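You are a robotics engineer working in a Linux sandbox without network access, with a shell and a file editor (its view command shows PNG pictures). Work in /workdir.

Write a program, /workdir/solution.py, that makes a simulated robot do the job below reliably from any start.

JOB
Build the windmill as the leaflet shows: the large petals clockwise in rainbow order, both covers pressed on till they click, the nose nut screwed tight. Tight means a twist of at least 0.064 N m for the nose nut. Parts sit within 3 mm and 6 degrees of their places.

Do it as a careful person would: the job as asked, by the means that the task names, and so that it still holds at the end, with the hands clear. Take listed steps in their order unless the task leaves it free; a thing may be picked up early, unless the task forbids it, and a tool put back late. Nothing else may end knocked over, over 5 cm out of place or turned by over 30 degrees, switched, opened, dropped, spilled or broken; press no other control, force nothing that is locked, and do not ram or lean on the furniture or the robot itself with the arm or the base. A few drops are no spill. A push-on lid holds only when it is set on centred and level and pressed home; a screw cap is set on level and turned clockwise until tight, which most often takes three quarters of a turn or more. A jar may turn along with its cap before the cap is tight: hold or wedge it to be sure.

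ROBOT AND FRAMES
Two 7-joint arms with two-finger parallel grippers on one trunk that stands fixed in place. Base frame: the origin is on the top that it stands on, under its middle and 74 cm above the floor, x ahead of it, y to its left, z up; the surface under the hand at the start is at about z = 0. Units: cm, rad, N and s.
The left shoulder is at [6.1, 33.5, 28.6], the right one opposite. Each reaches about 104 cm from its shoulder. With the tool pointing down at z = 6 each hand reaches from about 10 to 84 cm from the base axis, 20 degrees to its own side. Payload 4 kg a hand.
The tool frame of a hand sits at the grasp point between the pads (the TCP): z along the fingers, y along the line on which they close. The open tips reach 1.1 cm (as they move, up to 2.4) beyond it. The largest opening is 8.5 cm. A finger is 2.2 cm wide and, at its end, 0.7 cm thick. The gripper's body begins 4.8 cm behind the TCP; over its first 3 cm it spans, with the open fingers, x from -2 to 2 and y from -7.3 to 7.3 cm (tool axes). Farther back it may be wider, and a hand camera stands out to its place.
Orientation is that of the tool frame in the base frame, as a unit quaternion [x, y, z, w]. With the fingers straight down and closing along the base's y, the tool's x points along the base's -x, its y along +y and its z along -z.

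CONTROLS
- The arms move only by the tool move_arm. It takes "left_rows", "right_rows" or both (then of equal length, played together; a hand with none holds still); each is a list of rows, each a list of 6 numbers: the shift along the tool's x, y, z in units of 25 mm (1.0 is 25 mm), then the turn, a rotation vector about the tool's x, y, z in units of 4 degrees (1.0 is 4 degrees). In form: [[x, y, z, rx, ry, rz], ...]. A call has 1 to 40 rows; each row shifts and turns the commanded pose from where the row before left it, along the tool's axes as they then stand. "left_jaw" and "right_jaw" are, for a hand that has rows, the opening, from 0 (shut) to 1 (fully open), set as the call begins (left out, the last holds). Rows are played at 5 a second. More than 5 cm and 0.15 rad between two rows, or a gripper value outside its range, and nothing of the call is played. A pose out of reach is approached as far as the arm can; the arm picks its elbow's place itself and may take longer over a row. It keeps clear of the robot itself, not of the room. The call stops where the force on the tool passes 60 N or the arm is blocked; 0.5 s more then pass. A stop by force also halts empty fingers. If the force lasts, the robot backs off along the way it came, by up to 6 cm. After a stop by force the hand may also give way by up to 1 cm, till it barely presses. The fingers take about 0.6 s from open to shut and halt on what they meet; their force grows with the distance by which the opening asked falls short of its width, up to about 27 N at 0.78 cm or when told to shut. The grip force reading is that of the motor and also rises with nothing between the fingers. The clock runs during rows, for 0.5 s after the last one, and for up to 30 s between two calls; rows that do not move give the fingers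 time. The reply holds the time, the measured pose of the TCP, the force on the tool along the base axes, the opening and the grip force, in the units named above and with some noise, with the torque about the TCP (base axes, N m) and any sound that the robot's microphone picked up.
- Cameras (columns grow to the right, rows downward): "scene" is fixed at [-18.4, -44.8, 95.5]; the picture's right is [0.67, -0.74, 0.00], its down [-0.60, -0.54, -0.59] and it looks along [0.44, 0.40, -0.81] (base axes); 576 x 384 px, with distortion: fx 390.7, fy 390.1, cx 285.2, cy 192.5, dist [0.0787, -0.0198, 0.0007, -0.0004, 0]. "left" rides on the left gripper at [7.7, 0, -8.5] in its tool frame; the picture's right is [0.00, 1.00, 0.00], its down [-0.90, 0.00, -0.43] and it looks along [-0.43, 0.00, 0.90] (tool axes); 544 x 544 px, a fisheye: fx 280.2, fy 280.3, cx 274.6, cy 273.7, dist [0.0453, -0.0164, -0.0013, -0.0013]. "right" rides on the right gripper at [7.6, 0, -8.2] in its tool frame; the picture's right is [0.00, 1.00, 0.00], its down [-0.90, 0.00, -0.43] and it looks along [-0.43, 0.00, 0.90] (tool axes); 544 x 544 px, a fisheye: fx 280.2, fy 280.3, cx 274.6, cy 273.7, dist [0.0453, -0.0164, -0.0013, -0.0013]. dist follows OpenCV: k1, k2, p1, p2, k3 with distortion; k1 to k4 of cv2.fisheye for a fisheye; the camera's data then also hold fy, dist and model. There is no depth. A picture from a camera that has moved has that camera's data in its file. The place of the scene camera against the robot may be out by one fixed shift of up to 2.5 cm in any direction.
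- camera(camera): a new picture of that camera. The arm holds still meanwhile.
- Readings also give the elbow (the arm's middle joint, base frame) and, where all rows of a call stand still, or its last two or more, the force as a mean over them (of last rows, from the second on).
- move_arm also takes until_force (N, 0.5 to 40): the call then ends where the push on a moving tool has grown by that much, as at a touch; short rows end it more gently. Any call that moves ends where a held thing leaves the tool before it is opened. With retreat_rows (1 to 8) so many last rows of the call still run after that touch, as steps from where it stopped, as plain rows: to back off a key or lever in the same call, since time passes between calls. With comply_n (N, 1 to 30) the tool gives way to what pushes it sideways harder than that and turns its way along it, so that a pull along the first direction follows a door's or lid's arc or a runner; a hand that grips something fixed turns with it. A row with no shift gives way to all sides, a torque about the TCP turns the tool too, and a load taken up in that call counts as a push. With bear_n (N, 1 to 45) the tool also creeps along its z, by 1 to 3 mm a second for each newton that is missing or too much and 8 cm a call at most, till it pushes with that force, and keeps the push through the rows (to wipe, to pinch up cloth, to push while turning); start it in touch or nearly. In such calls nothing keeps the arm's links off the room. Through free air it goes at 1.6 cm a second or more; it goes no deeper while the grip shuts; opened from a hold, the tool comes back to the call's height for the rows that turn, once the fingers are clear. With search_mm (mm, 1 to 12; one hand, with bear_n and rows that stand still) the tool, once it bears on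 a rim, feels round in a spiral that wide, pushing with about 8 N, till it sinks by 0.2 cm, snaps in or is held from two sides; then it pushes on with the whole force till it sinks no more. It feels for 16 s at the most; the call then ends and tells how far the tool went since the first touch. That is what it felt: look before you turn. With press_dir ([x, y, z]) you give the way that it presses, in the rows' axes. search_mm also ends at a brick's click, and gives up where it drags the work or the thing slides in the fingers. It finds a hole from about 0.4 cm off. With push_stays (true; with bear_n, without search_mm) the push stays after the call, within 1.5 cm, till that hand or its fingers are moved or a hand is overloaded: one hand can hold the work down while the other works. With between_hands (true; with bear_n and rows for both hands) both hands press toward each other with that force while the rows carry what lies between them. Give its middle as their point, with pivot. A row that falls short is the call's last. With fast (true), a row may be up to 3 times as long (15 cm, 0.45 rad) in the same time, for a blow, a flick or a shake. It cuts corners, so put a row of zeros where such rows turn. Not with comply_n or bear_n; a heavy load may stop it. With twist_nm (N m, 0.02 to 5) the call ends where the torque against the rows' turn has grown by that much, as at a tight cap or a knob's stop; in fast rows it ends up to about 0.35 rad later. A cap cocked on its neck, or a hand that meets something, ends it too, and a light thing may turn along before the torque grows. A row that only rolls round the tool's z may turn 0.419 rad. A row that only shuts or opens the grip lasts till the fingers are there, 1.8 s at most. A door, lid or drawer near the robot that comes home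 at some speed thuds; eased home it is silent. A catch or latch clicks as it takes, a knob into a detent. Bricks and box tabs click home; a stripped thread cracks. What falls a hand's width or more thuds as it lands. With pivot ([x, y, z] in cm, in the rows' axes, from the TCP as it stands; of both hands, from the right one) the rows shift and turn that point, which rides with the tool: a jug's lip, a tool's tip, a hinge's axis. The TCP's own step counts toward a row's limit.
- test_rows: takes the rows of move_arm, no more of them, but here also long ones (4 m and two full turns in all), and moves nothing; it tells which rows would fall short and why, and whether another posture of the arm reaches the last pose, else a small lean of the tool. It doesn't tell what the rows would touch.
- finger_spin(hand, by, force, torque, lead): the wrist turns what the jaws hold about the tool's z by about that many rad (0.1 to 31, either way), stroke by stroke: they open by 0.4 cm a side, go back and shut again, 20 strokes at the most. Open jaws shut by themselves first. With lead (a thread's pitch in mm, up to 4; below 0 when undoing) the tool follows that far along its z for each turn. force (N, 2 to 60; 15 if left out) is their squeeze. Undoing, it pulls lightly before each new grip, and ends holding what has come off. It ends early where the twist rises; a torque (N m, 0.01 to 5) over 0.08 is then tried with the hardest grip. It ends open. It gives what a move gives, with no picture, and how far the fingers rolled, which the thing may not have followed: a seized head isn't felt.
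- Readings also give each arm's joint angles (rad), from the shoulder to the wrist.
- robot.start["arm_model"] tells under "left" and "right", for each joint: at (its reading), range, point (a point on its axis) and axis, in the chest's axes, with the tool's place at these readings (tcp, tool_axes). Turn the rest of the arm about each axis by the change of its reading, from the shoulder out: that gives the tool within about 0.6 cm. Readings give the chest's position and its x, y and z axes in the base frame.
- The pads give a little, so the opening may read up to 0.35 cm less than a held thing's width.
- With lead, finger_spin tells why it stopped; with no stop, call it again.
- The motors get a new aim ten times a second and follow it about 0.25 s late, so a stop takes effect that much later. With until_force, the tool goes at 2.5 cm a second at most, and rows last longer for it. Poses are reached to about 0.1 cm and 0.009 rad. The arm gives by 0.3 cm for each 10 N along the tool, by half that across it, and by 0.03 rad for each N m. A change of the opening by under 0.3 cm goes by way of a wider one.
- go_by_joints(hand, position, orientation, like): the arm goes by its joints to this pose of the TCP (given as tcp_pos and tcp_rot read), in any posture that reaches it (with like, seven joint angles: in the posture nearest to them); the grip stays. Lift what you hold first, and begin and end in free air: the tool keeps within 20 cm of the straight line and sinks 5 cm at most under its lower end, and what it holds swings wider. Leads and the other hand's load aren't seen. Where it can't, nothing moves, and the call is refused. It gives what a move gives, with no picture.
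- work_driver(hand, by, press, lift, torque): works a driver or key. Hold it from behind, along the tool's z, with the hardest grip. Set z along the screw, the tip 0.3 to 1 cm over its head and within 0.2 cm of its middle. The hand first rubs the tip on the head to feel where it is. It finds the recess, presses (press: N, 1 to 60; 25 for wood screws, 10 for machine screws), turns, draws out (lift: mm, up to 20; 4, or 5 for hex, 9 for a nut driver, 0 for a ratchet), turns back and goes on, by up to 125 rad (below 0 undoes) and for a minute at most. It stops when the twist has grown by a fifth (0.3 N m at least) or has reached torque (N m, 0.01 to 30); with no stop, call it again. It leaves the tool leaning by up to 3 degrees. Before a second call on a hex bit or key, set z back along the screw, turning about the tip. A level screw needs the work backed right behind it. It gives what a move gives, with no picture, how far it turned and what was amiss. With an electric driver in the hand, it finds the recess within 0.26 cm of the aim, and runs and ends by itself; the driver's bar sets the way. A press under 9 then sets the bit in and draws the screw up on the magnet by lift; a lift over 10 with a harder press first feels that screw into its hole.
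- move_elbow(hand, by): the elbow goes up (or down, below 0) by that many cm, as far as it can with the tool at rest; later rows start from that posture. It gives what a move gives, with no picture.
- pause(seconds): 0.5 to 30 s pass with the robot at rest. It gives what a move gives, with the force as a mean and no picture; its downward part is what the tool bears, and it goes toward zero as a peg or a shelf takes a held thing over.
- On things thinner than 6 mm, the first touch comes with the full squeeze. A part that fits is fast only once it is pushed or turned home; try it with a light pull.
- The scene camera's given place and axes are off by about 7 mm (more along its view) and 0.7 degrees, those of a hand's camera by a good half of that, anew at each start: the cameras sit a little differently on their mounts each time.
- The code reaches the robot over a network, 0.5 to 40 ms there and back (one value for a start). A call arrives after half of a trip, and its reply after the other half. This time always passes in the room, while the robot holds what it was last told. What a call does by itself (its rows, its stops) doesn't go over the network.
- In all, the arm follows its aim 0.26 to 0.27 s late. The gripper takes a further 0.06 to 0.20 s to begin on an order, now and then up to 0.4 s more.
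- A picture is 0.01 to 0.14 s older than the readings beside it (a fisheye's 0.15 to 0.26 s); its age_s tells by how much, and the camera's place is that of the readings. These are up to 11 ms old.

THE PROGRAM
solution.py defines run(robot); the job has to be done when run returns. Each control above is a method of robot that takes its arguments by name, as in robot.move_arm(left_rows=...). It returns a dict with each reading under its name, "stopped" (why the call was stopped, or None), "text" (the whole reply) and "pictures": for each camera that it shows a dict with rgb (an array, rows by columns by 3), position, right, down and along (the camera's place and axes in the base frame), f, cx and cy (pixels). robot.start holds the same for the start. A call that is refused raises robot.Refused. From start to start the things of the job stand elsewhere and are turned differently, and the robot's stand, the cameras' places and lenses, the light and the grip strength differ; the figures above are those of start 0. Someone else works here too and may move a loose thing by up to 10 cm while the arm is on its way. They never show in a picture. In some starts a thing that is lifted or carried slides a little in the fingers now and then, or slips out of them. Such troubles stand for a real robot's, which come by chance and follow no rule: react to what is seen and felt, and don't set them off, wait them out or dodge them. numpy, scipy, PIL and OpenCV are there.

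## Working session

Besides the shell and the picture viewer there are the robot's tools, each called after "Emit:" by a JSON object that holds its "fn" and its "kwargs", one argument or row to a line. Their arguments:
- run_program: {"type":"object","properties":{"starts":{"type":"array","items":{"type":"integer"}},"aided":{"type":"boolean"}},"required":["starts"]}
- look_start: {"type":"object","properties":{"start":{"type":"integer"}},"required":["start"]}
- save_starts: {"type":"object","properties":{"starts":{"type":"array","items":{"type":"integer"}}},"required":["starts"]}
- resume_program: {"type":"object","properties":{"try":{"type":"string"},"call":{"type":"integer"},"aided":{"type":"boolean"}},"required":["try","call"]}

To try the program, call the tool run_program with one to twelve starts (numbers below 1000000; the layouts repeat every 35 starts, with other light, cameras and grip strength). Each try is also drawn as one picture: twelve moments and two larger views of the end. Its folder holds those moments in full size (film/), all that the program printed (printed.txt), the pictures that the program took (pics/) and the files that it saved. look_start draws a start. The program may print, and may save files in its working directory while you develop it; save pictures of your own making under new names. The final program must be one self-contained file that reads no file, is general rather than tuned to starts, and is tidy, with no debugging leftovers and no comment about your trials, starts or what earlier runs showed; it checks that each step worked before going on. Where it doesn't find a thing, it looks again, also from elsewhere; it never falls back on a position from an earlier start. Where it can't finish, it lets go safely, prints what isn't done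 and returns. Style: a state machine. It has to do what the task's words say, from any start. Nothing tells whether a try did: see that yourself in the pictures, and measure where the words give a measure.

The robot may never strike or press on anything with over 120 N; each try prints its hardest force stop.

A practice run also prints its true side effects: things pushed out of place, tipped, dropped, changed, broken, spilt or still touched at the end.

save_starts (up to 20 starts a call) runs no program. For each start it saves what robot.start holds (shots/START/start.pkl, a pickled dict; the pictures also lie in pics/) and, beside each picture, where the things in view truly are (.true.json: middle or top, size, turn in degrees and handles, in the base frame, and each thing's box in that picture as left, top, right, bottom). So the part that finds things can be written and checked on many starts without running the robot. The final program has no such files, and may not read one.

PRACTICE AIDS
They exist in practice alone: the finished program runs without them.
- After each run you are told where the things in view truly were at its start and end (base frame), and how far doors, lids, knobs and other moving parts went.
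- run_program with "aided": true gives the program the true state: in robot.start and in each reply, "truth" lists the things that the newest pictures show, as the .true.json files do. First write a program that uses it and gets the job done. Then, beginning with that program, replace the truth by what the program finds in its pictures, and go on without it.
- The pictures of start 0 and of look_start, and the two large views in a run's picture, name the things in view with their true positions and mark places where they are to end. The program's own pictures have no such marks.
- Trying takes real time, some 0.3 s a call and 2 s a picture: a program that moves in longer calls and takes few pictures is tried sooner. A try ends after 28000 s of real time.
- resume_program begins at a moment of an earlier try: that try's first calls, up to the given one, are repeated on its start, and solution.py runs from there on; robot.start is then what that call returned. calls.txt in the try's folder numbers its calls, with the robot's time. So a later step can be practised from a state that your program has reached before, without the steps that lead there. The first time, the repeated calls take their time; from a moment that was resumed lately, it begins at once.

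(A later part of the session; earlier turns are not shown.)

```bash
cd /workdir && cat src/e_fit.py src/f_find.py
```

```text
# ----------------------------------------------------------------------------------------------
# Fitting shapes to pictures
# ----------------------------------------------------------------------------------------------

@dataclass(eq=False)
class Thing:
    name: str
    shape: Shape
    colour: int | None
    pose: np.ndarray | None = None

    @property
    def middle(self):
        return apply(self.pose, self.shape.middle)

    @property
    def cloud(self):
        return apply(self.pose, self.shape.cloud)

    def at(self, place):
        return Thing(self.name, self.shape, self.colour, place)

    def distances(self, points):
        return self.shape.distances(apply(inverse(self.pose), points))


# How far a fit may stray from its first guess: three shifts and three turns.
FREE = np.array([1, 1, 1, 0.3, 0.3, 0.3])
STANDING = np.array([1, 1, 1e-4, 1e-5, 1e-5, 0.3])
SPINNING = np.array([0.02, 0.02, 0.03, 0.002, 0.002, 0.3])
HELD = np.array([0.2, 0.03, 0.008, 0.01, 0.1, 0.01])
SLIPPED = np.array([0.6, 0.06, 0.6, 0.05, 0.3, 0.05])


def visible_edges(thing, view, others):
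    """Which edge points of a thing the view shows, and which of those lie on an outline."""
    shape, eye = thing.shape, apply(inverse(thing.pose), view.eye)
    facing = [(unit(eye - shape.points) * n).sum(1) for n in shape.normals]
    outline = facing[0] * facing[1] < 0
    edge_on = shape.sharp & (np.abs(facing).sum(0) < 0.2)
    chosen = np.flatnonzero(outline & ~edge_on | shape.sharp & (np.minimum(*facing) > 0.2))
    points = apply(thing.pose, shape.points[chosen])
    shown = ~lookup(view.blind, view.pixels(points))
    for other in [thing, *others]:
        back = inverse(other.pose)
        shown[shown] = ~other.shape.hits(apply(back, view.eye), apply(back, points[shown]), 0.1)
    return chosen[shown], outline[chosen[shown]]


def find_edges(thing, view, others, reach):
    """Searches across each visible edge. Gives the points, their image normals, offsets and weights."""
    chosen, outline = visible_edges(thing, view, others)
    points = apply(thing.pose, thing.shape.points[chosen])
    if not len(points):
        return points, np.zeros((0, 2)), np.zeros(0), np.zeros(0)
    axes, pixels = thing.pose[:3, :3].T, view.pixels(points)
    along = unit(view.pixels(points + 0.01 * thing.shape.tangents[chosen] @ axes) - pixels)
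    across = along[:, ::-1] * [-1, 1]
    outward = view.pixels(points + 0.01 * thing.shape.outward[chosen] @ axes) - pixels
    across *= np.where((across * outward).sum(1) < 0, -1, 1)[:, None]
    steps = np.arange(-reach - 1, reach + 1.01, 0.5)
    line = pixels[:, None] + across[:, None] * steps[:, None]
    profile = sum(sample(view.smooth, line + k * along[:, None]) for k in (-1, 0, 1)) / 3
    change, steps = profile[:, 2:] - profile[:, :-2], steps[1:-1]
    if thing.colour not in (None, BLACK, BROWN):
        shade = unit(profile[:, 1:-1])
        shadow = shade * (change * shade).sum(-1, keepdims=True)
        change = np.where(outline[:, None, None], 2 * change - 1.3 * shadow, change)
    strength = length(change)
    peaks = (strength[:, 1:-1] >= strength[:, 2:]) & (strength[:, 1:-1] > strength[:, :-2])
    merit = peaks * strength[:, 1:-1] * np.exp(-0.5 * (steps[1:-1] / (0.7 * reach)) ** 2)
    if thing.colour is not None:
        own = view.showing(thing.colour)
        merit *= lookup(own, line[:, 2:-2] - 1.5 * across[:, None]) | lookup(own, line[:, 2:-2] - 3 * across[:, None])
    rows, best = np.arange(len(points)), merit.argmax(1) + 1
    before, top, after = (strength[rows, best + k] for k in (-1, 0, 1))
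    offsets = steps[best] + np.clip(0.25 * (before - after) / np.minimum(before - 2 * top + after, -1e-6), -0.5, 0.5)
    return points, across, offsets, np.clip((top - 2) / 10, 0, 1) * (merit.max(1) > 0)


def edge_equations(thing, view, others, reach, axes):
    """Rows that tie small moves of the thing along some axes, and of the camera's mount, to the offsets seen."""
    points, across, offsets, weights = find_edges(thing, view, others, reach)
    pixels = view.pixels(points)
    slopes = np.stack([((view.pixels(points + 1e-4 * e) - pixels) * across).sum(1) / 1e-4 for e in np.eye(3)], 1)
    rows = []
    for frame, sign in ((axes, 1), (view.pose, -1)):
        local = slopes @ frame[:3, :3] * sign
        rows += [local, np.cross(apply(inverse(frame), points), local)]
    spacing = min(1.0, 20 / length(view.eye - thing.middle))
    return np.concatenate(rows, 1), offsets, weights * spacing / (1 + (offsets / (reach / 4)) ** 2)


def refine(thing, views, others=(), slack=FREE, axes=None, reaches=(5, 4, 3, 2, 2, 1.6)):
    """The thing, moved so that its edges lie on those in the views. The slack is along its own axes or the given."""
    axes = thing.pose if axes is None else axes
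    held, change = inverse(axes) @ thing.pose, np.eye(4)
    for reach in reaches:
        normal = np.diag(1 / slack ** 2)
        wanted = -normal @ untwist(change)
        for view in views:
            rows, offsets, weights = edge_equations(thing, view, others, reach, axes @ change)
            normal = normal + rows[:, :6].T @ (rows[:, :6] * weights[:, None])
            wanted = wanted + rows[:, :6].T @ (offsets * weights)
        change = change @ twist(np.linalg.solve(normal, wanted))
        thing = thing.at(axes @ change @ held)
    return thing


def support(thing, views, others=()):
    """The share of the thing's visible edges that the views bear out, and how many were looked at."""
    found = [find_edges(thing, view, others, 2.0)[2:] for view in views]
    offsets, weights = (np.concatenate(column) for column in zip(*found))
    return (np.minimum(2 * weights, 1) * np.exp(-(offsets / 1.1) ** 2)).sum() / max(len(offsets), 1), len(offsets)


def adjust_mounts(things, slacks, views, reach):
    """One step that moves the things and the cameras' mounts together onto the edges in all views."""
    cameras = list(dict.fromkeys(view.camera for view in views))
    normal = np.diag(1 / np.concatenate(slacks + [np.array([0.1] * 3 + [0.01] * 3)] * len(cameras)) ** 2)
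    wanted = np.zeros(len(normal))
    for k, thing in enumerate(things):
        near = [t for t in things if t is not thing and length(t.middle - thing.middle) < 14 + t.shape.radius]
        for view in views:
            rows, offsets, weights = edge_equations(thing, view, near, reach, thing.pose)
            at = np.r_[6 * k + np.arange(6), 6 * (len(things) + cameras.index(view.camera)) + np.arange(6)]
            normal[np.ix_(at, at)] += rows.T @ (rows * weights[:, None])
            wanted[at] += rows.T @ (offsets * weights)
    steps = np.linalg.solve(normal, wanted).reshape(-1, 6)
    for thing, step in zip(things, steps):
        thing.pose = thing.pose @ twist(step)
    for camera, step in zip(cameras, steps[len(things):]):
        camera.mount = camera.mount @ twist(step)


def mount_from_fingers(view):
    """A first correction of the camera's place: the shift that lays the gripper's outline on its picture."""
    shape = gripper_in_view(view.opening)
    gripper = Thing("gripper", shape, None, view.tool)
    light = np.log(view.smooth[..., 0] + 12)
    for span, width in ((1.8, 8), (0.6, 4), (0.2, 2), (0.07, 1.5)):
        to_camera = inverse(view.camera.mount)
        pixels = view.camera.pixels(apply(to_camera, shape.points))
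        mask = view.silhouette(shape, gripper.pose).astype(np.float32)
        slope = np.stack(np.gradient(cv2.GaussianBlur(mask, (0, 0), 2))[::-1], -1)
        rim = lookup(grown(mask, 1) & ~grown(mask, -1), pixels) & view.camera.inside(pixels, 25) & (pixels[:, 1] < 490)
        outward = -unit(lookup(slope, pixels[rim]))
        shifts = np.array(list(itertools.product(np.linspace(-span, span, 13), repeat=3)))
        moved_rim = view.camera.pixels(apply(to_camera, shape.points[rim]) - shifts[:, None])
        blurred = cv2.GaussianBlur(light, (0, 0), width / 2)
        contrast = sample(blurred, moved_rim + width * outward) - sample(blurred, moved_rim - width * outward)
        view.camera.mount = view.camera.mount @ pose(shifts[np.clip(contrast, -0.3, 1).mean(1).argmax()])


class Window:
    """A small, undistorted cut from a map of evidence, looking at one spot."""

    SIZE = 96

    def __init__(self, view, evidence, spot, radius):
        ahead = unit(spot - view.eye)
        right = unit(np.cross(view.pose[:3, 1], ahead))
        self.axes = np.array([right, np.cross(ahead, right), ahead], np.float32)
        self.eye = view.eye.astype(np.float32)
        self.focal = self.SIZE / 2 / min(radius / length(spot - view.eye), 1.5)
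        flat = (np.stack(np.meshgrid(*[np.arange(self.SIZE)] * 2), -1) - self.SIZE / 2) / self.focal
        rays = np.concatenate([flat, np.ones_like(flat[..., :1])], -1) @ self.axes
        self.evidence = cv2.GaussianBlur(sample(evidence, view.pixels(view.eye + rays)), (0, 0), 0.9)

    def scores(self, shape, poses):
        """For each pose, the evidence summed over the area that the shape would cover."""
        points, normals = shape.skin
        turns = self.axes @ poses[:, :3, :3].astype(np.float32)
        local = turns @ points.T + ((poses[:, :3, 3].astype(np.float32) - self.eye) @ self.axes.T)[..., None]
        scale = np.float32(self.focal) / np.maximum(local[:, 2], 1)
        seen = cv2.remap(self.evidence, local[:, 0] * scale + self.SIZE / 2, local[:, 1] * scale + self.SIZE / 2,
                         cv2.INTER_LINEAR, borderValue=-0.5)
        return (seen * np.abs(turns[:, 2] @ normals.T)).sum(1) / 2


def jiggled(shape, poses, distance, angle, random):
    """The poses, shifted and turned at random about the shape's middle."""
    size = random.random((len(poses), 1)) + 0.2
    out = poses.copy()
    turns = Rotation.from_rotvec(random.normal(size=(len(poses), 3)) * angle * size).as_matrix()
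    out[:, :3, :3] = turns @ poses[:, :3, :3]
    out[:, :3, 3] += (poses - out)[:, :3, :3] @ shape.middle + random.normal(size=(len(poses), 3)) * distance * size
    return out


def lowest_point(shape, poses):
    return (poses[..., 2, :3] @ shape.corners.T).min(-1) + poses[..., 2, 3]


def climb(shape, poses, score, settle, rounds):
    """Improves the best of many poses side by side, and gives the distinct ones, best first."""
    random = np.random.default_rng(1)
    scores = score(poses)
    for keep, tries, scale in rounds:
        order = np.argsort(-scores)[:keep]
        poses, scores = poses[order], scores[order]
        distance, angle = scale * (0.15 + 0.07 * shape.radius), 0.25 * scale
        rivals = settle(jiggled(shape, np.repeat(poses, tries, 0), distance, angle, random))
        marks = score(rivals).reshape(-1, tries)
        better = marks.max(1) > scores
        poses[better] = rivals[np.arange(len(poses)) * tries + marks.argmax(1)][better]
        scores = np.maximum(scores, marks.max(1))
    distinct = []
    for candidate in poses[np.argsort(-scores)]:
        corners = apply(candidate, shape.corners)
        if all(cKDTree(apply(d, shape.corners)).query(corners)[0].max() > 0.3 + 0.1 * shape.radius for d in distinct):
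            distinct.append(candidate)
    return distinct


# ----------------------------------------------------------------------------------------------
# Finding the things on the table
# ----------------------------------------------------------------------------------------------

SURE, LIKELY, DOUBTFUL = 0.55, 0.42, 0.3
LYING = 0.9


def share(views, points, colours):
    """For each row of points, the share of those in sight that show one of the colours."""
    hits = seen = 0
    for view in views:
        pixels = view.pixels(points)
        shown = ~lookup(view.blind, pixels)
        hits = hits + (shown & np.isin(lookup(view.colours, pixels), colours)).sum(-1)
        seen = seen + shown.sum(-1)
    return hits / np.maximum(seen, points.shape[-2] / 2)


def placed(poses, points):
    return points @ np.swapaxes(poses[:, :3, :3], 1, 2) + poses[:, None, :3, 3]


def around(place, span, turns):
    steps = np.linspace(-span, span, 9)
    return np.array([place @ shift(x, y) @ turn(Z * rad(a)) for x in steps for y in steps for a in turns])


def patches(mask):
    """The middles and sizes of a mask's patches."""
    stats, centres = cv2.connectedComponentsWithStats(mask.astype(np.uint8))[2:]
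    return zip(centres[1:], stats[1:, cv2.CC_STAT_AREA])


def find_cradle(views):
    """The cradle is a dark plate under the stick's green block."""
    plate = box(np.arange(4.5, 16.5), (-2.7, -2.1, 2.1, 2.7), [0.58])
    beside = box(np.arange(-2, 17, 2), (-4.3, 4.3), [0])
    block = box((-0.8, 0.6, 1.2, 1.9), (-0.8, 0.8), [AXLE_FOOT])

    def scores(poses):
        return (share(views, placed(poses, plate), BROWN) + share(views, placed(poses, block), GREEN)
                - share(views, placed(poses, beside), BROWN))

    spots = []
    for view in views:
        for pixel, size in patches(grown(grown((view.colours == GREEN) & ~view.blind, -1), 1)):
            spot, right, down = view.on_level(pixel + np.array([[0, 0], [1, 0], [0, 1]]), AXLE_FOOT)
            if view.rays(pixel)[2] < -0.4 and 2 < size * length(np.cross(right - spot, down - spot)) < 16:
                spots.append(spot)
    if not spots:
        return None
    poses = np.array([shift(*s[:2]) @ turn(Z * rad(a)) @ shift(-0.55) for s in spots for a in range(0, 360, 6)])
    poses = around(poses[scores(poses).argmax()], 1.2, (-3, -1.5, 0, 1.5, 3))
    marks = scores(poses)
    if marks.max() < 1.1:
        return None
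    return refine(Thing("cradle", CRADLE, None, poses[marks.argmax()]), views, slack=STANDING)


def find_leaflet(views, cradle):
    """The leaflet stands behind the cradle, to the left: it is where the wood ends."""
    foot = np.r_[box([-9.65], np.arange(-21, 22, 3), [0]), box(np.arange(-8, 0, 1.5), (-21, 21), [0])]
    out = np.where(foot[:, :1] < -9, -X, np.sign(foot[:, 1:2]) * Y)
    place = cradle.pose @ shift(30, 29)
    for span in (8, 2.4, 0.8):
        poses = around(place, span, np.linspace(-span, span, 5) * 1.5)
        outside, inside = (share(views, placed(poses, foot + k * span * out), (WOOD, BROWN)) for k in (0.3, -0.3))
        place = poses[(outside - inside).argmax()]
    return refine(Thing("leaflet", LEAFLET, None, place), views, slack=STANDING)


def find_racks(views, cradle):
    """The three low racks stand beside the cradle."""
    racks = []
    for shape, place in ((LARGE_RACK, shift(-0.5, 19)), (LARGE_RACK, shift(-0.5, -19)),
                         (SMALL_RACK, shift(14.5, -17) @ turn(Z * np.pi / 2))):
        poses = around(cradle.pose @ place, 1.6, (-2, 0, 2))
        marks = share(views, placed(poses, shape.skin[0]), BROWN)
        racks.append(refine(Thing("rack", shape, BROWN, poses[marks.argmax()]), views, slack=STANDING))
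    return racks


class Table:
    """What the views show together at one level above the table, cell by cell."""

    CELL = 0.4

    def __init__(self, views, low, high, level, screens):
        self.low, self.level, self.screens = np.asarray(low)[:2], level, screens
        counts = ((np.asarray(high)[:2] - self.low) / self.CELL).astype(int)
        cells = self.spot(np.stack(np.meshgrid(*map(np.arange, counts)), -1))
        self.votes = np.zeros(cells.shape[:2] + (len(COLOURS),))
        for view in views:
            pixels, sight = view.pixels(cells), view.eye - cells
            weight = ~lookup(view.blind | view.covered(screens), pixels) * unit(sight)[..., 2] ** 2 / length(sight)
            self.votes += weight[..., None] * np.eye(len(COLOURS))[lookup(view.colours, pixels)]
        self.votes /= self.votes.sum(-1, keepdims=True) + 0.002

    def spot(self, cell):
        return np.concatenate([self.low + cell * self.CELL, np.full_like(cell[..., :1], self.level, float)], -1)

    def spots(self, thing, known):
        """Where a patch of about the right size has the thing's colour and belongs to nothing known."""
        taken = np.zeros(self.votes.shape[:2], bool)
        for other in known:
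            if other.colour in (*AKIN.get(thing.colour, ()), thing.colour, None):
                cells = np.round((other.cloud[:, :2] - self.low) / self.CELL).astype(int)
                cells = cells[((cells >= 0) & (cells < taken.shape[::-1])).all(1)]
                taken[cells[:, 1], cells[:, 0]] = True
        votes = self.votes[..., thing.colour] + (thing.colour == WHITE) * self.votes[..., BLACK]
        area = length(thing.shape.skin[1]).sum() / 4
        return [self.spot(middle) for middle, size in patches((votes > 0.4) & ~grown(taken, 1))
                if 0.12 < size * self.CELL ** 2 / area < 4]


def clearest(views, spot, known, count):
    """The views that show a spot best, from different sides."""
    around_it = spot + circle(2.0, 0, 8)
    marks = np.array([(~lookup(v.blind | v.covered(known), v.pixels(around_it))).mean() ** 2
                      * unit(v.eye - spot)[2] ** 0.5 / length(v.eye - spot) for v in views])
    sights, chosen = np.array([unit(v.eye - spot) for v in views]), []
    while len(chosen) < count and marks.max() > 0.002:
        chosen.append(views[marks.argmax()])
        marks *= np.clip(length(sights - sights[marks.argmax()]) / 0.35, 0, 1)
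    return chosen


def neighbours(spot, things, reach):
    return [t for t in things if length(t.middle - spot) < t.shape.radius + reach]


def fill(thing, views, others):
    """The share of the thing's outline that shows its colour, and how many pixels were looked at."""
    own = whole = 0
    for view in views:
        shown = view.silhouette(thing.shape, thing.pose, -1) & ~view.blind
        matching = view.showing(thing.colour)
        own += (shown & matching).sum()
        whole += (shown & (matching | ~view.covered(others))).sum()
    return own / max(whole, 1), whole


def likeness(thing, views, others):
    """From 0 to 1, how well the views bear the thing out, by its edges and by its colour."""
    edges, count = support(thing, views, others)
    return edges * fill(thing, views, others)[0] * min(count / 25, 1)


def overlaps(thing, others):
    skin = apply(thing.pose, thing.shape.skin[0])
    return any((other.distances(skin) < 0.1).mean() > 0.3 for other in others)


def silhouette_score(thing, spot, views, screens):
    """A function that tells for many poses near a spot how well they cover what has the thing's colour."""
    windows = []
    for view in views:
        evidence = np.where(view.showing(thing.colour), 1.0, np.where(view.colours == WOOD, -1.0, -0.6))
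        evidence[view.blind | view.covered(screens)] = -0.05
        windows.append(Window(view, evidence.astype(np.float32), spot, 1.5 * thing.shape.radius + 2))
    return lambda poses: sum(window.scores(thing.shape, poses) for window in windows)


def search(thing, spot, views, known, upright):
    """The poses near a spot that explain the views best, as (likeness, pose)."""
    shape, random, raised = thing.shape, np.random.default_rng(3), spot[2] > LYING
    covering = silhouette_score(thing, spot, views, [k for k in known if k.colour == thing.colour])

    def score(poses):
        return covering(poses) * (1 if raised else 1 - 0.02 * lowest_point(shape, poses))

    def settle(poses, ceiling=2.6):
        if upright:
            return np.array([shift(*p[:2, 3]) for p in poses])
        lowest = lowest_point(shape, poses)
        poses[:, 2, 3] += np.clip(lowest, 0, AXLE_TOP if raised else ceiling) - lowest
        return poses

    turns = np.array([(turn(Z * rad(a)) @ rest)[:3, :3] for rest in shape.rests for a in range(0, 360, 12)])
    any_turns = Rotation.random(1200, random).as_matrix()
    turns = turns[:1].repeat(200, 0) if upright else np.r_[turns.repeat(6, 0), any_turns]
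    poses = np.array([pose(spot - r @ shape.middle, r) for r in turns])
    poses[:, :3, 3] += random.normal(size=(len(poses), 3)) * (0.2 + 0.1 * shape.radius)
    rounds = [(120, 10, 1), (60, 15, 1), (40, 20, 0.6), (25, 25, 0.4), (20, 25, 0.2)]
    poses = climb(shape, settle(poses, 0), score, settle, rounds[3:] if upright else rounds)
    near = neighbours(spot, known, shape.radius + 8)
    if fill(thing.at(poses[0]), views, near)[0] < 0.6:
        return []
    variants = [poses[0] @ turn(Z * a) for a in shape.phases] + [poses[0] @ flip for flip in shape.lookalikes]
    if not upright:
        variants += poses[1:3]
    fits = [refine(thing.at(p), views, near, STANDING if upright else FREE) for p in variants]
    return [(likeness(fit, views, near), fit.pose) for fit in fits if not overlaps(fit, near)]


def find(thing, table, views, known):
    """The pose in which the thing lies at a level, or None. On the table, round things are first tried upright."""
    found = []
    for upright in (False,) if thing.shape.blades or table.level > LYING else (True, False):
        handicap = 0.1 if found else 0.0
        for spot in table.spots(thing, known):
            chosen = clearest(views, spot, table.screens, 3)
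            if len(chosen) > 1:
                found += [(mark - handicap, place) for mark, place in search(thing, spot, chosen, known, upright)]
        found = sorted((pair for pair in found if pair[0] > LIKELY), key=lambda pair: -pair[0])
        if found and found[0][0] > SURE:
            break
    return found[0][1] if found else None


def find_in_hand(load, pads, views, others):
    """A held thing that has slid or swung between the pads."""
    steps, swings = np.linspace(-1.2, 1.2, 9), np.linspace(-0.9, 0.9, 13)
    poses = np.array([shift(x, 0, z) @ turn(Y * a) for x in steps for z in steps for a in swings])
    poses = pads @ poses @ inverse(pads) @ load.pose
    screens = [t for t in others if t.colour in (None, load.colour)]
    best = poses[np.argsort(-silhouette_score(load, load.middle, views, screens)(poses))[:4]]
    fits = [refine(load.at(p), views, others, SLIPPED, pads) for p in (load.pose, *best)]
    return max(fits, key=lambda fit: likeness(fit, views, others))
```

```bash
cd /workdir && cat src/g_bench.py src/h_chain.py
```

```text
# ----------------------------------------------------------------------------------------------
# What is known of the work: which parts lie where, which are built in, and where the rest belong
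# ----------------------------------------------------------------------------------------------

RAINBOW = {"red": RED, "orange": ORANGE, "yellow": YELLOW, "green": GREEN, "blue": BLUE, "purple": PURPLE}
LEVELS = {COLLAR: AXLE_FOOT, LARGE_HUB: 4.0, LARGE_COVER: 7.53, SMALL_HUB: 9.06, SMALL_COVER: 12.6, NUT: 14.3}
HUBS = {LARGE_PETAL: LARGE_HUB, SMALL_PETAL: SMALL_HUB}
SPINS = [turn(Z * rad(a)) for a in range(0, 360, 15)]
TABLE_LOW, TABLE_HIGH = np.array([-41, -61, 0]), np.array([41.5, 63, 0])


def kit():
    """The parts, in the leaflet's order."""
    return [Thing("collar", COLLAR, BLACK), Thing("large hub", LARGE_HUB, WHITE),
            *(Thing(f"{name} petal", LARGE_PETAL, colour) for name, colour in RAINBOW.items()),
            Thing("large cover", LARGE_COVER, YELLOW), Thing("small hub", SMALL_HUB, TEAL),
            *(Thing(f"small petal {k}", SMALL_PETAL, WHITE) for k in (1, 2, 3)),
            Thing("small cover", SMALL_COVER, BLUE), Thing("nose nut", NUT, RED)]


class Bench:
    """A part has no pose while it is lost or in a hand."""

    def __init__(self):
        self.parts, self.built = kit(), []
        self.sockets, self.last_seen = {}, {}
        self.sightings = collections.defaultdict(list)
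        self.axle = self.leaflet = None
        self.stands = [Thing("mast", MAST, None, np.eye(4))]
        self.stands += [Thing("plinth", PLINTH, None, shift(6, y)) for y in (33, -33)]
        self.fixtures = []

    @property
    def foot(self):
        return self.axle.pose[:3, 3]

    @property
    def loose(self):
        return [p for p in self.parts if p not in self.built and p.pose is not None]

    @property
    def lost(self):
        return [p for p in self.parts if p.pose is None]

    @property
    def waiting(self):
        return [p for p in self.parts if p not in self.built]

    def others(self, part=None):
        return self.stands + self.fixtures + [p for p in self.parts if p.pose is not None and p is not part]

    def near(self, part, reach=12):
        return neighbours(part.middle, self.others(part), part.shape.radius + reach)

    def hub_of(self, petal):
        return next(p for p in self.parts if p.shape is HUBS[petal.shape])

    def petals_of(self, hub):
        return [p for p in self.built if HUBS.get(p.shape) is hub.shape]

    def free_sockets(self, petal):
        """The sockets that a petal may go in. Clockwise from above, their numbers fall."""
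        hub = self.hub_of(petal)
        taken = [self.sockets[p] for p in self.petals_of(hub)]
        if petal.shape is LARGE_PETAL and taken:
            order = list(RAINBOW.values())
            return [(taken[0] + order.index(self.petals_of(hub)[0].colour) - order.index(petal.colour)) % 6]
        return [k for k in range(len(SOCKETS[hub.shape])) if k not in taken]

    def seats(self, part):
        """The poses in which a part may end."""
        if part.shape in HUBS:
            hub = self.hub_of(part)
            return [hub.pose @ SOCKETS[hub.shape][k] for k in self.free_sockets(part)]
        return [shift(*self.foot[:2], LEVELS[part.shape]) @ spin for spin in SPINS]

    def off_seat(self, part):
        """The seat that a part is nearest to, with its distance from it sideways and upward, and its lean."""
        seat = min(self.seats(part), key=lambda s: sum(gap(s, part.pose)))
        away = (part.pose - seat)[:3, 3]
        lean = gap(seat, part.pose)[1] if part.shape.blades else tilt_of(part.pose)
        return seat, length(away[:2]), away[2], lean

    def build_in(self, part, seat):
        if part.shape in HUBS:
            hub = self.hub_of(part)
            self.sockets[part] = int(np.argmin([gap(hub.pose @ s, seat)[0] for s in SOCKETS[hub.shape]]))
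        part.pose = seat
        self.built.append(part)

    def lose(self, part, spot=None):
        self.last_seen[part] = part.middle if spot is None else spot
        part.pose = None
        if part in self.built:
            self.built.remove(part)

    def calibrate(self, cradle, views):
        """Places the fixed things, and with them the cameras on their mounts."""
        cradle = refine(cradle, views, slack=STANDING)
        self.axle, self.leaflet = Thing("axle", AXLE, None, cradle.pose), find_leaflet(views, cradle)
        self.fixtures = [cradle, self.axle, self.leaflet, *find_racks(views, cradle)]
        for reach in (5, 4, 3, 2, 1.6):
            adjust_mounts(self.fixtures, [STANDING] * len(self.fixtures), views, reach)

    def find_in_seat(self, part, views):
        """Looks whether a lost part has ended where it belongs."""
        fits = [refine(part.at(seat), views, self.others(), FREE / 3) for seat in self.seats(part)[:8]]
        marks = [likeness(fit, views, self.others()) for fit in fits]
        note("in seat?", np.round(marks, 2))  #D
        if max(marks) > LIKELY:
            self.place(part, fits[np.argmax(marks)].pose)

    def find_parts(self, views):
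        """Looks for the lost parts all over the table, then on the windmill: coloured ones first, big before small."""
        screens, span = [self.leaflet] + self.stands, np.array([16, 16, 0])
        regions = [(TABLE_LOW, TABLE_HIGH, LYING, screens + self.built)]
        regions += [(-span, span, level, screens) for level in (4, 7, 10, 13, 16)]
        for low, high, level, hiding in regions:
            table = Table(views, self.foot + low, self.foot + high, level, hiding) if self.lost else None
            for part in sorted(self.lost, key=lambda p: (p.colour in (WHITE, BLACK), -p.shape.radius)):
                self.place(part, find(part, table, views, self.others(part)))
                for view in views if part.pose is not None else ():
                    self.remember(part, view, [])

    def place(self, part, where):
        if part.shape is COLLAR and where is not None and where[2, 2] < 0:
            where = where @ pose(2 * COLLAR.middle) @ turn(X * np.pi)
        part.pose, self.sightings[part] = where, []

    def remember(self, part, view, screens):
        """Keeps the few best views of a part where it lies. Tells whether this one speaks against its place."""
        whole = view.silhouette(part.shape, part.pose, -1).sum()
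        others = self.others(part) + screens
        matching, shown = fill(part, [view], others)
        if shown < max(0.6 * whole, 40):
            return False
        if matching > 0.8:
            self.sightings[part] = clearest(self.sightings[part] + [view], part.middle, [], 4)
        return matching < 0.55 and support(Thing(part.name, part.shape, None, part.pose), [view], others)[0] < 0.45

    def notice(self, view, screens):
        """Gives up the loose parts that the view does not show where they were."""
        for part in self.loose:
            if length(part.middle - view.eye) < 45 and self.remember(part, view, screens):
                self.lose(part)

    def confirm(self, part, views):
        """Corrects a loose part's pose by views from near by, or gives it up if they do not show it there."""
        others = self.near(part)
        if not part.shape.blades and tilt_of(part.pose) < 0.02 and part.pose[2, 3] < 0.05:
            seen = refine(part, views, others, STANDING)
        else:
            close = refine(part, views, others)
            firm = refine(close, views + [v for v in self.sightings[part] if v not in views], others)
            seen = firm if likeness(firm, views, others) > likeness(close, views, others) - 0.12 else close
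        note("confirm", "%.2f" % likeness(seen, views, others), support(seen, views, others)[1], untwist(inverse(part.pose) @ seen.pose).round(2))  #D
        if likeness(seen, views, others) < DOUBTFUL or gap(seen.pose, part.pose)[0] > 0.6:
            self.lose(part)
        else:
            part.pose = seen.pose

    def follow_hub(self, hub, views, screens):
        """Finds how far a hub has turned on the axle, and its petals with it."""
        petals, count = self.petals_of(hub), len(SOCKETS[hub.shape])
        others = self.near(hub) + screens
        fits = [refine(hub, views, others, SPINNING)]
        if likeness(fits[0], views, others) < SURE:
            yaws = np.arange(-np.pi / count, np.pi / count, rad(8))
            fits += [refine(hub.at(hub.pose @ turn(Z * yaw)), views, others, SPINNING) for yaw in yaws]
        marks = [likeness(fit, views, others) for fit in fits]
        if max(marks) < DOUBTFUL:
            note("hub not seen", np.round(max(marks), 2))  #D
            return
        yaws = yaw_of(fits[np.argmax(marks)].pose) - yaw_of(hub.pose) + 2 * np.pi / count * np.arange(count)
        changes = [hub.pose @ turn(Z * yaw) @ inverse(hub.pose) for yaw in yaws]
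        fills = np.array([sum(fill(p.at(change @ p.pose), views, screens)[0] for p in petals) for change in changes])
        change = changes[np.argmax(fills + 0.25 * len(petals) * (np.arange(count) == 0))]
        note("hub", np.round(max(marks), 2), np.round(yaw_of(change), 3), fills.round(1))  #D
        for thing in [hub] + petals:
            thing.pose = change @ thing.pose

    def is_seated(self, part, views, tolerance):
        """Whether the views show a part in its seat; None if they show too little of it."""
        others = self.near(part)
        seen = refine(part, views, others, FREE / 3)
        away = (seen.pose - part.pose)[:3, 3]
        note("seated?", part.name, "%.2f" % likeness(seen, views, others), support(seen, views, others)[1], away.round(2), untwist(inverse(part.pose) @ seen.pose)[3:].round(2))  #D
        if support(seen, views, others)[1] < 25:
            return None
        return likeness(seen, views, others) > DOUBTFUL and length(away[:2]) < 0.45 and away[2] < tolerance


# ----------------------------------------------------------------------------------------------
# The arms: kinematics, room to move, paths
# ----------------------------------------------------------------------------------------------

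UPPER_ARM, FOREARM, HAND_LENGTH = 42.08, 31.43, 30.95
JOINT_MAX = np.array([3.05, 2.19, 3.05, 2.53, 3.05, 2.04, 3.05])
JOINT_MIN = np.array([-3.05, -2.19, -3.05, 0.25, -3.05, -2.04, -3.05])
HALF_TURN = np.diag([-1.0, -1.0, 1.0])
HAND_BALLS = np.array([[0, 0, -26, 5], [0, 0, -21, 4.8], [0, 0, -16, 4.8], [0, 0, -11, 4.4], [0, 0, -6.5, 3.2],
                       [0, 4.8, -7, 2.7], [0, -4.8, -7, 2.7], [0, 4.8, -4, 2.7], [0, -4.8, -4, 2.7],
                       [8, 0, -9.8, 2.4], [-4, 0, -10, 2.8], [5.6, 2.5, -15.5, 2.8], [5.6, -2.5, -15.5, 2.8]])
ARM_RADII = np.array([5, 5, 5, 5, 6.2, 5, 4.8, 4.8, 4.8, 5.4])


def about(axis, angle):
    """Rotation matrices about y (axis 1) or z (axis 2), for an array of angles."""
    i, j = (axis + 1) % 3, (axis + 2) % 3
    out = np.zeros(np.shape(angle) + (3, 3))
    out[..., axis, axis] = 1
    out[..., i, i] = out[..., j, j] = np.cos(angle)
    out[..., j, i] = np.sin(angle)
    out[..., i, j] = -np.sin(angle)
    return out


def joint_margin(q):
    return np.minimum(JOINT_MAX - q, q - JOINT_MIN).min(-1)


class Chain:
    """The kinematics of one arm. All methods but follow take arrays of postures or poses."""

    def __init__(self, side):
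        self.sign = 1 if side == "left" else -1
        self.shoulder = np.array([6.0, 33.0 * self.sign, 28.58])
        self.senses = np.array([-self.sign, 1, self.sign, 1, self.sign, 1, self.sign])

    def forward(self, q):
        """The tool's pose, the elbow, the wrist and the joints' axes."""
        angles = np.asarray(q) * self.senses
        frames = list(itertools.accumulate((about(2 - k % 2, angles[..., k]) for k in range(7)), np.matmul))
        aside = -0.64 * self.sign * frames[2][..., 1]
        elbow = self.shoulder + 1.18 * self.sign * frames[0][..., 1] + UPPER_ARM * frames[1][..., 2] + aside
        wrist = elbow + aside + FOREARM * frames[3][..., 2]
        tool = np.zeros(angles.shape[:-1] + (4, 4))
        tool[..., :3, :3] = frames[6] @ HALF_TURN
        tool[..., :3, 3] = wrist + HAND_LENGTH * frames[5][..., 2]
        tool[..., 3, 3] = 1
        axes = np.stack([frames[k][..., 2 - k % 2] * self.senses[k] for k in range(7)], -2)
        return tool, elbow, wrist, axes

    def backward(self, tool, swivel, wrist_flip):
        """The postures that reach a pose, with the elbow swung out of the upright plane by the swivel."""
        centre = tool[..., :3, 3] - HAND_LENGTH * tool[..., :3, 2]
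        shoulder, wrist = self.shoulder, centre
        for _ in range(3):
            span, along = length(wrist - shoulder), unit(wrist - shoulder)
            bend = np.arccos(np.clip((span ** 2 - UPPER_ARM ** 2 - FOREARM ** 2) / (2 * UPPER_ARM * FOREARM), -1, 1))
            rise = np.arctan2(FOREARM * np.sin(bend), UPPER_ARM + FOREARM * np.cos(bend))[..., None]
            level = unit(np.cross(Z, along))
            out = np.cross(along, level) * np.cos(swivel)[..., None] + level * np.sin(swivel)[..., None]
            upper, hinge = along * np.cos(rise) + out * np.sin(rise), np.cross(out, along)
            ahead = np.where(np.cross(upper, hinge)[..., 2] < 0, -1, 1)
            first = np.arctan2(ahead * upper[..., 1], ahead * upper[..., 0])
            across = about(2, first)[..., 1]
            shoulder, wrist = self.shoulder + 1.18 * self.sign * across, centre + 1.28 * self.sign * hinge
        third = np.arctan2((np.cross(across, hinge) * upper).sum(-1), (across * hinge).sum(-1))
        forearm = np.stack([np.cross(hinge, upper), hinge, upper], -1) @ about(1, bend)
        m = np.swapaxes(forearm, -1, -2) @ tool[..., :3, :3] @ HALF_TURN
        angles = (first, ahead * np.arccos(np.clip(upper[..., 2], -1, 1)), third, bend,
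                  np.arctan2(wrist_flip * m[..., 1, 2], wrist_flip * m[..., 0, 2]),
                  wrist_flip * np.arccos(np.clip(m[..., 2, 2], -1, 1)),
                  np.arctan2(wrist_flip * m[..., 2, 1], -wrist_flip * m[..., 2, 0]))
        return np.stack(np.broadcast_arrays(*angles), -1) * self.senses

    def follow(self, q, goal):
        """The postures on the tool's straight way to a goal, each the least change from the last."""
        trail = [np.asarray(q, float)]
        for target in between(self.forward(q)[0], goal, 1.5, 0.08) + [goal]:
            tool, elbow, wrist, axes = self.forward(trail[-1])
            levers = tool[:3, 3] - np.array([self.shoulder] * 2 + [elbow] * 2 + [wrist] * 3)
            jacobian = np.r_[np.cross(axes, levers).T / 30, axes.T]
            error = np.r_[(target - tool)[:3, 3] / 30, turn_vector(target @ inverse(tool))]
            trail.append(trail[-1] + jacobian.T @ np.linalg.solve(jacobian @ jacobian.T + 1e-4 * np.eye(6), error))
        return np.array(trail)

    def balls(self, q, on_hand):
        """Centres and radii of balls that cover the arm, with the given ones (in the tool frame) at the end."""
        tool, elbow, wrist, _ = self.forward(q)
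        arm = [self.shoulder + (elbow - self.shoulder) * k for k in (0.3, 0.48, 0.65, 0.83, 1)]
        arm += [elbow + (wrist - elbow) * k for k in (0.2, 0.4, 0.6, 0.8, 1)]
        hand = on_hand[:, :3] @ np.swapaxes(tool[..., :3, :3], -1, -2) + tool[..., None, :3, 3]
        return np.concatenate([np.stack(arm, -2), hand], -2), np.r_[ARM_RADII, on_hand[:, 3]]


def between(start, goal, step, angle):
    """Evenly spaced poses on the straight way from one pose to another, the goal included."""
    spin = turn_vector(inverse(start) @ goal)
    way = goal[:3, 3] - start[:3, 3]
    n = max(1, math.ceil(max(length(way) / step, length(spin) / angle)))
    return [moved(start @ turn(spin * k / n), way * k / n) for k in range(1, n + 1)]


def to_box(points, low, high):
    return length(np.maximum(np.maximum(low - points, points - high), 0))


def to_post(points, foot, top):
    return to_box(points, np.r_[foot[:2], 0], np.r_[foot[:2], top])


class Room:
    """What the arms keep away from. The walls are known by their distance from the cradle."""

    LEFT_WALL, FAR_WALL = 64.5, 43.0

    def __init__(self):
        self.axle = None
        self.leaflet = None
        self.rotor_top = 0.0

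    def to_walls(self, points):
        if self.axle is None:
            return np.minimum(41 - points[..., 1], 68 - points[..., 0])
        return np.minimum(self.axle[1] + self.LEFT_WALL - points[..., 1], self.axle[0] + self.FAR_WALL - points[..., 0])

    def to_leaflet(self, points):
        if self.leaflet is not None:
            return LEAFLET.distances(apply(inverse(self.leaflet), points))
        if self.axle is None:
            return to_box(points, (47, -99, 0), (99, 99, 27))
        return to_box(points, self.axle + [18, 3, 0], self.axle + [45, 58, 27])

    def to_mast(self, points):
        """The mast counts as a wall from its place backward, so that no arm reaches round behind it."""
        foot = np.minimum(to_post(points, np.zeros(2), 1) - 5.2, to_box(points, (-12, -3.5, 0), (7.2, 3.5, 10)))
        return np.minimum(foot, to_box(points, (-99, 0, 0), (-2, 0, 120)) - 2.5)

    def to_table_edge(self, points):
        return np.minimum(points - self.axle - TABLE_LOW, self.axle + TABLE_HIGH - points)[..., :2].min(-1)

    def to_windmill(self, points):
        if self.axle is None:
            return points[..., 2] - 17
        aside = length(points[..., :2] - self.axle[:2])
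        rotor = np.hypot(np.maximum(aside - 13.5, 0), np.maximum(points[..., 2] - self.rotor_top, 0))
        return np.minimum(to_post(points, self.axle, 16) - 1.3, rotor)

    def to_furniture(self, points):
        return np.minimum(np.minimum(self.to_walls(points), self.to_leaflet(points)), self.to_mast(points))
```

```bash
cd /workdir && cat src/i_arm.py
```

```text
class Trouble(Exception):
    """A step did not go as planned."""


class Refusal(Trouble):
    """The robot turned a call down."""


ABOVE_PARTS = 5.5
EMPTY = 0.07
STILL = [0.0] * 6
PARKED = np.array([0, -0.3, 0, 1.0, 0, 1.2, np.pi / 2])
UPWARD = np.array([0, 2, 0, 0.6, 0, 0, 0])
SWIVELS, WRIST_FLIPS = (a.ravel() for a in np.meshgrid(np.radians(np.arange(-75, 76, 12.5)), [1, -1]))


class Arm:
    """One arm with its gripper and camera. load is the thing that it holds, placed in the tool frame."""

    def __init__(self, robot, side, room):
        self.robot, self.side, self.room = robot, side, room
        self.chain, self.camera = Chain(side), Camera(robot.start, side)
        self.other = self.load = self.grip = None
        self.heard, self.random = "", np.random.default_rng(2)
        self.read(robot.start)

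    def read(self, reply):
        self.tool, self.q = tool_pose(reply, self.side), np.array(reply[self.side + "_joint angles"])
        self.opening = reply[self.side + "_gripper_width"]
        self.force = np.array(reply[self.side + "_contact_force"])

    def call(self, control, **arguments):
        try:
            reply = getattr(self.robot, control)(**arguments)
        except self.robot.Refused as refusal:
            raise Refusal(refusal) from None
        self.read(reply)
        self.other.read(reply)
        self.heard += reply.get("heard") or ""
        if self.has_dropped or self.other.has_dropped:
            raise Trouble("it has slipped out of the fingers")
        return reply

    @property
    def has_dropped(self):
        """Whether the fingers that should hold the load have shut on nothing, or on the axle."""
        if self.load is None:
            return False
        at_axle = to_post(self.tool[:3, 3], self.room.axle, AXLE_TOP) < 2.5
        return self.opening < (max(self.grip.width - 0.9, EMPTY) if at_axle else EMPTY)

    @property
    def carried(self):
        return self.load.at(self.tool @ self.load.pose)

    @property
    def gripper(self):
        return Thing("gripper", gripper_in_view(self.opening), None, self.tool)

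    def supposing(self, **changes):
        """A stand-in for planning, with some of the arm's state changed."""
        stand_in = copy.copy(self)
        vars(stand_in).update(changes)
        return stand_in

    @property
    def alone(self):
        """A stand-in that plans as if the other arm were parked."""
        return self.supposing(other=self.other.supposing(q=PARKED, load=None))

    def look(self):
        readings = self.call("pause", seconds=0.5)
        return View({**readings, "pictures": self.robot.camera(camera=self.side)["pictures"]}, self.camera)

    # Room to move

    def hand_balls(self):
        tip, half = finger_reach(min(self.opening, FULL_OPENING)), self.opening / 2 + 0.6
        balls = [HAND_BALLS, [[0, side * half, tip - back, 1.7] for side in (-1, 1) for back in (1.1, 3)]]
        if self.load:
            points = self.load.cloud
            cells = np.unique(np.floor(points / 2.5), axis=0, return_inverse=True)[1].ravel()
            for cell in (points[cells == k] for k in range(cells.max() + 1)):
                balls.append([[*cell.mean(0), length(cell - cell.mean(0)).max()]])
        return np.concatenate(balls)

    def clearance(self, q, hand=None):
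        """The least distance to anything, for each posture. Without hand balls, the gripper is left out."""
        centres, radii = self.chain.balls(q, HAND_BALLS[:3] if hand is None else hand)
        floor = centres[..., 2] - (3.0 if hand is None else ABOVE_PARTS)
        near = np.minimum(np.minimum(self.room.to_furniture(centres), self.room.to_windmill(centres)), floor)
        near = np.minimum(near, to_post(centres, self.other.chain.shoulder, 30) - 6.5)
        near[..., 5:] = np.minimum(near[..., 5:], to_post(centres[..., 5:, :], self.chain.shoulder, 30) - 6.5)
        own = length(centres[..., 10:, None, :] - centres[..., None, :4, :]).min(-1) - 6
        near[..., 10:] = np.minimum(near[..., 10:], own)
        if self.load and hand is not None:
            near[..., -1] = np.minimum(near[..., -1], self.room.to_table_edge(centres[..., -1, :]) + radii[-1])
        theirs, their_radii = self.other.chain.balls(self.other.q, self.other.hand_balls())
        apart = cdist(centres.reshape(-1, 3), theirs) - their_radii - 1.5
        return (np.minimum(near, apart.min(1).reshape(near.shape)) - radii).min(-1)

    def postures(self, tools, hand=None):
        """For each pose, all postures that were tried, and the strain of each (infinite where it is no good)."""
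        q = self.chain.backward(np.asarray(tools)[:, None], SWIVELS, WRIST_FLIPS)
        margin = joint_margin(q)
        good = margin > 0.07
        clear = self.clearance(q[good], hand)
        strain = np.full(margin.shape, np.inf)
        strain[good] = np.where(clear > 0, 0.3 * np.maximum(3 - clear, 0), np.inf)
        strain += 0.6 * np.abs(SWIVELS) + 5 * np.maximum(0.35 - margin, 0) + 3 * np.maximum(0.4 - np.abs(q[..., 5]), 0)
        return q, strain + 0.5 * (WRIST_FLIPS < 0)

    def effort(self, q):
        return 0.35 * np.abs(q - self.q).max(-1) + 0.1 * np.abs(q - self.q).sum(-1)

    def route(self, goal):
        """Postures between which the joints can run straight from here to the goal, or None."""
        hand, ends = self.hand_balls(), np.array([self.q, goal])
        at_ends = self.clearance(ends, hand)

        def free(a, b):
            line = np.linspace(a, b, int(np.abs(b - a).max() / 0.05) + 3, axis=-2)
            from_ends = np.abs(line[..., None, :] - ends).max(-1)
            needed = np.minimum((at_ends - 0.3 + 6 * from_ends).min(-1), 1.5 - 0.1 * attempt)
            return (self.clearance(line, hand) > needed).all(-1)

        def shortened(way):
            if len(way) == 1:
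                return []
            k = next(k for k in range(len(way) - 1, 0, -1) if k == 1 or free(way[0], way[k]))
            return [way[k]] + shortened(way[k:])

        random, trees = self.random, ([[self.q]], [[goal]])
        for attempt in range(13):
            tips = [np.array([branch[-1] for branch in tree]) for tree in trees]
            detours = [np.array([np.abs(np.diff(b, axis=0)).max(1).sum() for b in tree]) for tree in trees]
            lengths = 1.5 * cdist(*tips, "chebyshev") + detours[0][:, None] + detours[1]
            for i, j in zip(*np.unravel_index(np.argsort(lengths, axis=None)[:40], lengths.shape)):
                if free(tips[0][i], tips[1][j]):
                    return shortened(trees[0][i] + trees[1][j][::-1])
            vias = self.q + (goal - self.q) * np.clip(random.uniform(-0.3, 1.3, (50, 1)), 0, 1)
            vias += 0.1 * min(attempt + 1, 8) * (random.normal(size=vias.shape) - np.outer(random.random(50), UPWARD))
            vias = vias[(joint_margin(vias) > 0.07) & (self.clearance(vias, hand) > 1.5)]
            for tree, tip, detour in zip(trees, tips, detours) if len(vias) else ():
                near = (cdist(vias, tip, "chebyshev") + 0.5 * detour).argmin(1)
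                tree += [tree[k] + [via] for via, k, good in zip(vias, near, free(tip[near], vias)) if good]
        return None

    # Moves

    def travel(self, route):
        for q in route:
            self._swing(self.q, q)

    def go(self, goal):
        route = self.route(goal)
        if not route:
            raise Trouble(f"the {self.side} arm has no free way")
        self.travel(route)

    def _swing(self, start, goal):
        """Goes by the joints, in stretches that keep the tool near its straight way and that the robot accepts."""
        tools = self.chain.forward(np.linspace(start, goal, 15))[0]
        way, span = tools[:, :3, 3], np.abs(goal - start).max()
        stray = length(way - np.linspace(way[0], way[-1], 15)).max()
        direct = stray < 13 and way[:, 2].min() > min(way[0, 2], way[-1, 2]) - 3 and span < 2.8
        if direct and self._jump(goal):
            return
        if span > 0.3:
            self._swing(start, (start + goal) / 2)
            self._swing((start + goal) / 2, goal)
        elif self.glide(*tools[7::7])["stopped"]:
            raise Trouble(f"the {self.side} arm was stopped on its way")

    def _jump(self, goal):
        target = self.chain.forward(goal)[0]
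        for _ in range(3):
            try:
                reply = self.call("go_by_joints", hand=self.side, position=target[:3, 3].tolist(), like=goal.tolist(),
                                  orientation=Rotation.from_matrix(target[:3, :3]).as_quat().tolist())
            except Refusal:
                note("refused", self.side, self.q, goal)  #D
                return False
            if reply["stopped"]:
                raise Trouble(f"the {self.side} arm was stopped: {reply['stopped']}")
            if gap(self.tool, target)[0] < 1.0:
                return True
        raise Trouble(f"the {self.side} arm did not arrive")

    def go_to_one_of(self, tools, costs):
        """Goes to the pose that is best by its cost and by the arm's ease; tells whether there was one."""
        q, strain = self.postures(tools, self.hand_balls())
        total = strain + self.effort(q) + np.asarray(costs)[:, None]
        for k in np.argsort(total, axis=None)[:8]:
            route = np.isfinite(total.flat[k]) and self.route(q.reshape(-1, 7)[k])
            if route:
                self.travel(route)
                return True
        return False

    def park(self):
        goal = np.r_[PARKED[:6], np.clip(self.q[6], -2.5, 2.5)]
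        if np.abs(self.q - goal).max() > 0.25:
            self.go(goal)

    def glide(self, *goals, step=1.5, opening=None, **limits):
        """Moves the tool straight through the goals, from where it is measured to be."""
        poses = [self.tool]
        for goal in goals:
            poses += between(poses[-1], goal, step, 0.06 * step)
        rows = [(untwist(inverse(a) @ b) / np.repeat([2.5, rad(4)], 3)).tolist() for a, b in zip(poses, poses[1:])]
        for k in range(0, len(rows), 40):
            reply = self.play(rows[k:k + 40], opening, **limits)
            if reply["stopped"]:
                break
        return reply

    def settle(self, goal, **limits):
        """Glides to a pose slowly, and makes up for what it fell short."""
        for _ in range(4):
            reply = self.glide(goal, step=0.4, **limits)
            distance, angle = gap(self.tool, goal)
            if reply["stopped"] or distance < 0.06 and angle < 0.012:
                break

    def lower(self, by, force, step=0.15):
        """Goes straight down; tells whether it met something."""
        return bool(self.glide(moved(self.tool, -by * Z), step=step, until_force=force)["stopped"])

    def ease(self):
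        """Goes up till the hand no longer presses."""
        for _ in range(10):
            if self.force[2] < 3.5:
                break
            row = np.r_[self.tool[2, :3] * min(self.force[2] / 25, 0.6) / 2.5, 0, 0, 0]
            self.play([row.tolist()] + [STILL] * 2)

    def rub(self):
        """Makes two small circles while pressing lightly."""
        ring = [moved(self.tool, point) for point in circle(0.15, -0.35, 8)]
        self.glide(*ring, *ring[::-1], moved(self.tool, -0.35 * Z))
        self.ease()

    def _straight(self, direction, most):
        """The postures, 1 cm apart, through which the arm has room to take the tool in a direction."""
        trail, floor = [self.q], min(self.clearance(self.q), 0) - 0.5
        for far in range(1, most + 1):
            q = self.chain.follow(trail[-1], moved(self.tool, far * direction))[-1]
            if joint_margin(q) < 0.03 or self.clearance(q) < floor:
                break
            trail.append(q)
        return np.array(trail)

    def back_off(self, by):
        far = len(self._straight(backward(self.tool, 1), by)) - 1
        if far:
            self.glide(self.tool @ shift(z=-far))

    def rise(self, least=0):
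        """Goes straight up until the hand is in free air, or as near to that as it can get."""
        clear = self.clearance(self._straight(Z, 20), self.hand_balls())
        height = max(np.argmax(clear >= min(0.5, clear.max() - 0.2)), min(least, len(clear) - 1))
        goal = moved(self.tool, height * Z)
        if height and self.glide(moved(self.tool, min(height, 2) * Z), until_force=15)["stopped"]:
            raise Trouble(f"the {self.side} hand is held back")
        if height > 2:
            self.glide(goal)

    def play(self, rows, opening=None, **limits):
        jaw = {} if opening is None else {self.side + "_jaw": float(np.clip(opening / FULL_OPENING, 0, 1))}
        return self.call("move_arm", **{self.side + "_rows": rows}, **jaw, **limits)

    def set_opening(self, opening):
        return self.play([STILL] * 3, opening)


def backward(tool, distance):
    return -distance * tool[:3, 2]


def looking(arm, spot, distance, yaw, lean):
    """The tool pose from which the camera has a spot a little above the middle of its picture."""
    axes = turn(Z * yaw) @ turn(-Y * lean) @ DOWN
    sight = np.array([-math.sin(rad(14)), 0, math.cos(rad(14))])
    return moved(axes, spot - apply(axes, arm.camera.mount[:3, 3] + distance * sight))


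def look_at(arm, spot, distance, side=None, lean=0.0):
    """Takes a picture of a spot from as near the wished side and distance as the arm can get.

    The side is an angle; at zero the camera looks back toward the arm's shoulder."""
    back = math.atan2(*(arm.chain.shoulder - spot)[1::-1]) + (side or 0)
    choices = list(itertools.product(np.radians(np.arange(-180, 180, 15)), (-0.25, 0, 0.25), (1, 1.25, 1.6)))
    tools = [looking(arm, spot, distance * far, back + yaw, lean + more) for yaw, more, far in choices]
    costs = [(0 if side is None else 2 * abs(yaw)) + 2.5 * abs(more) + 3 * (far - 1) for yaw, more, far in choices]
    return arm.look() if arm.go_to_one_of(tools, costs) else None
```

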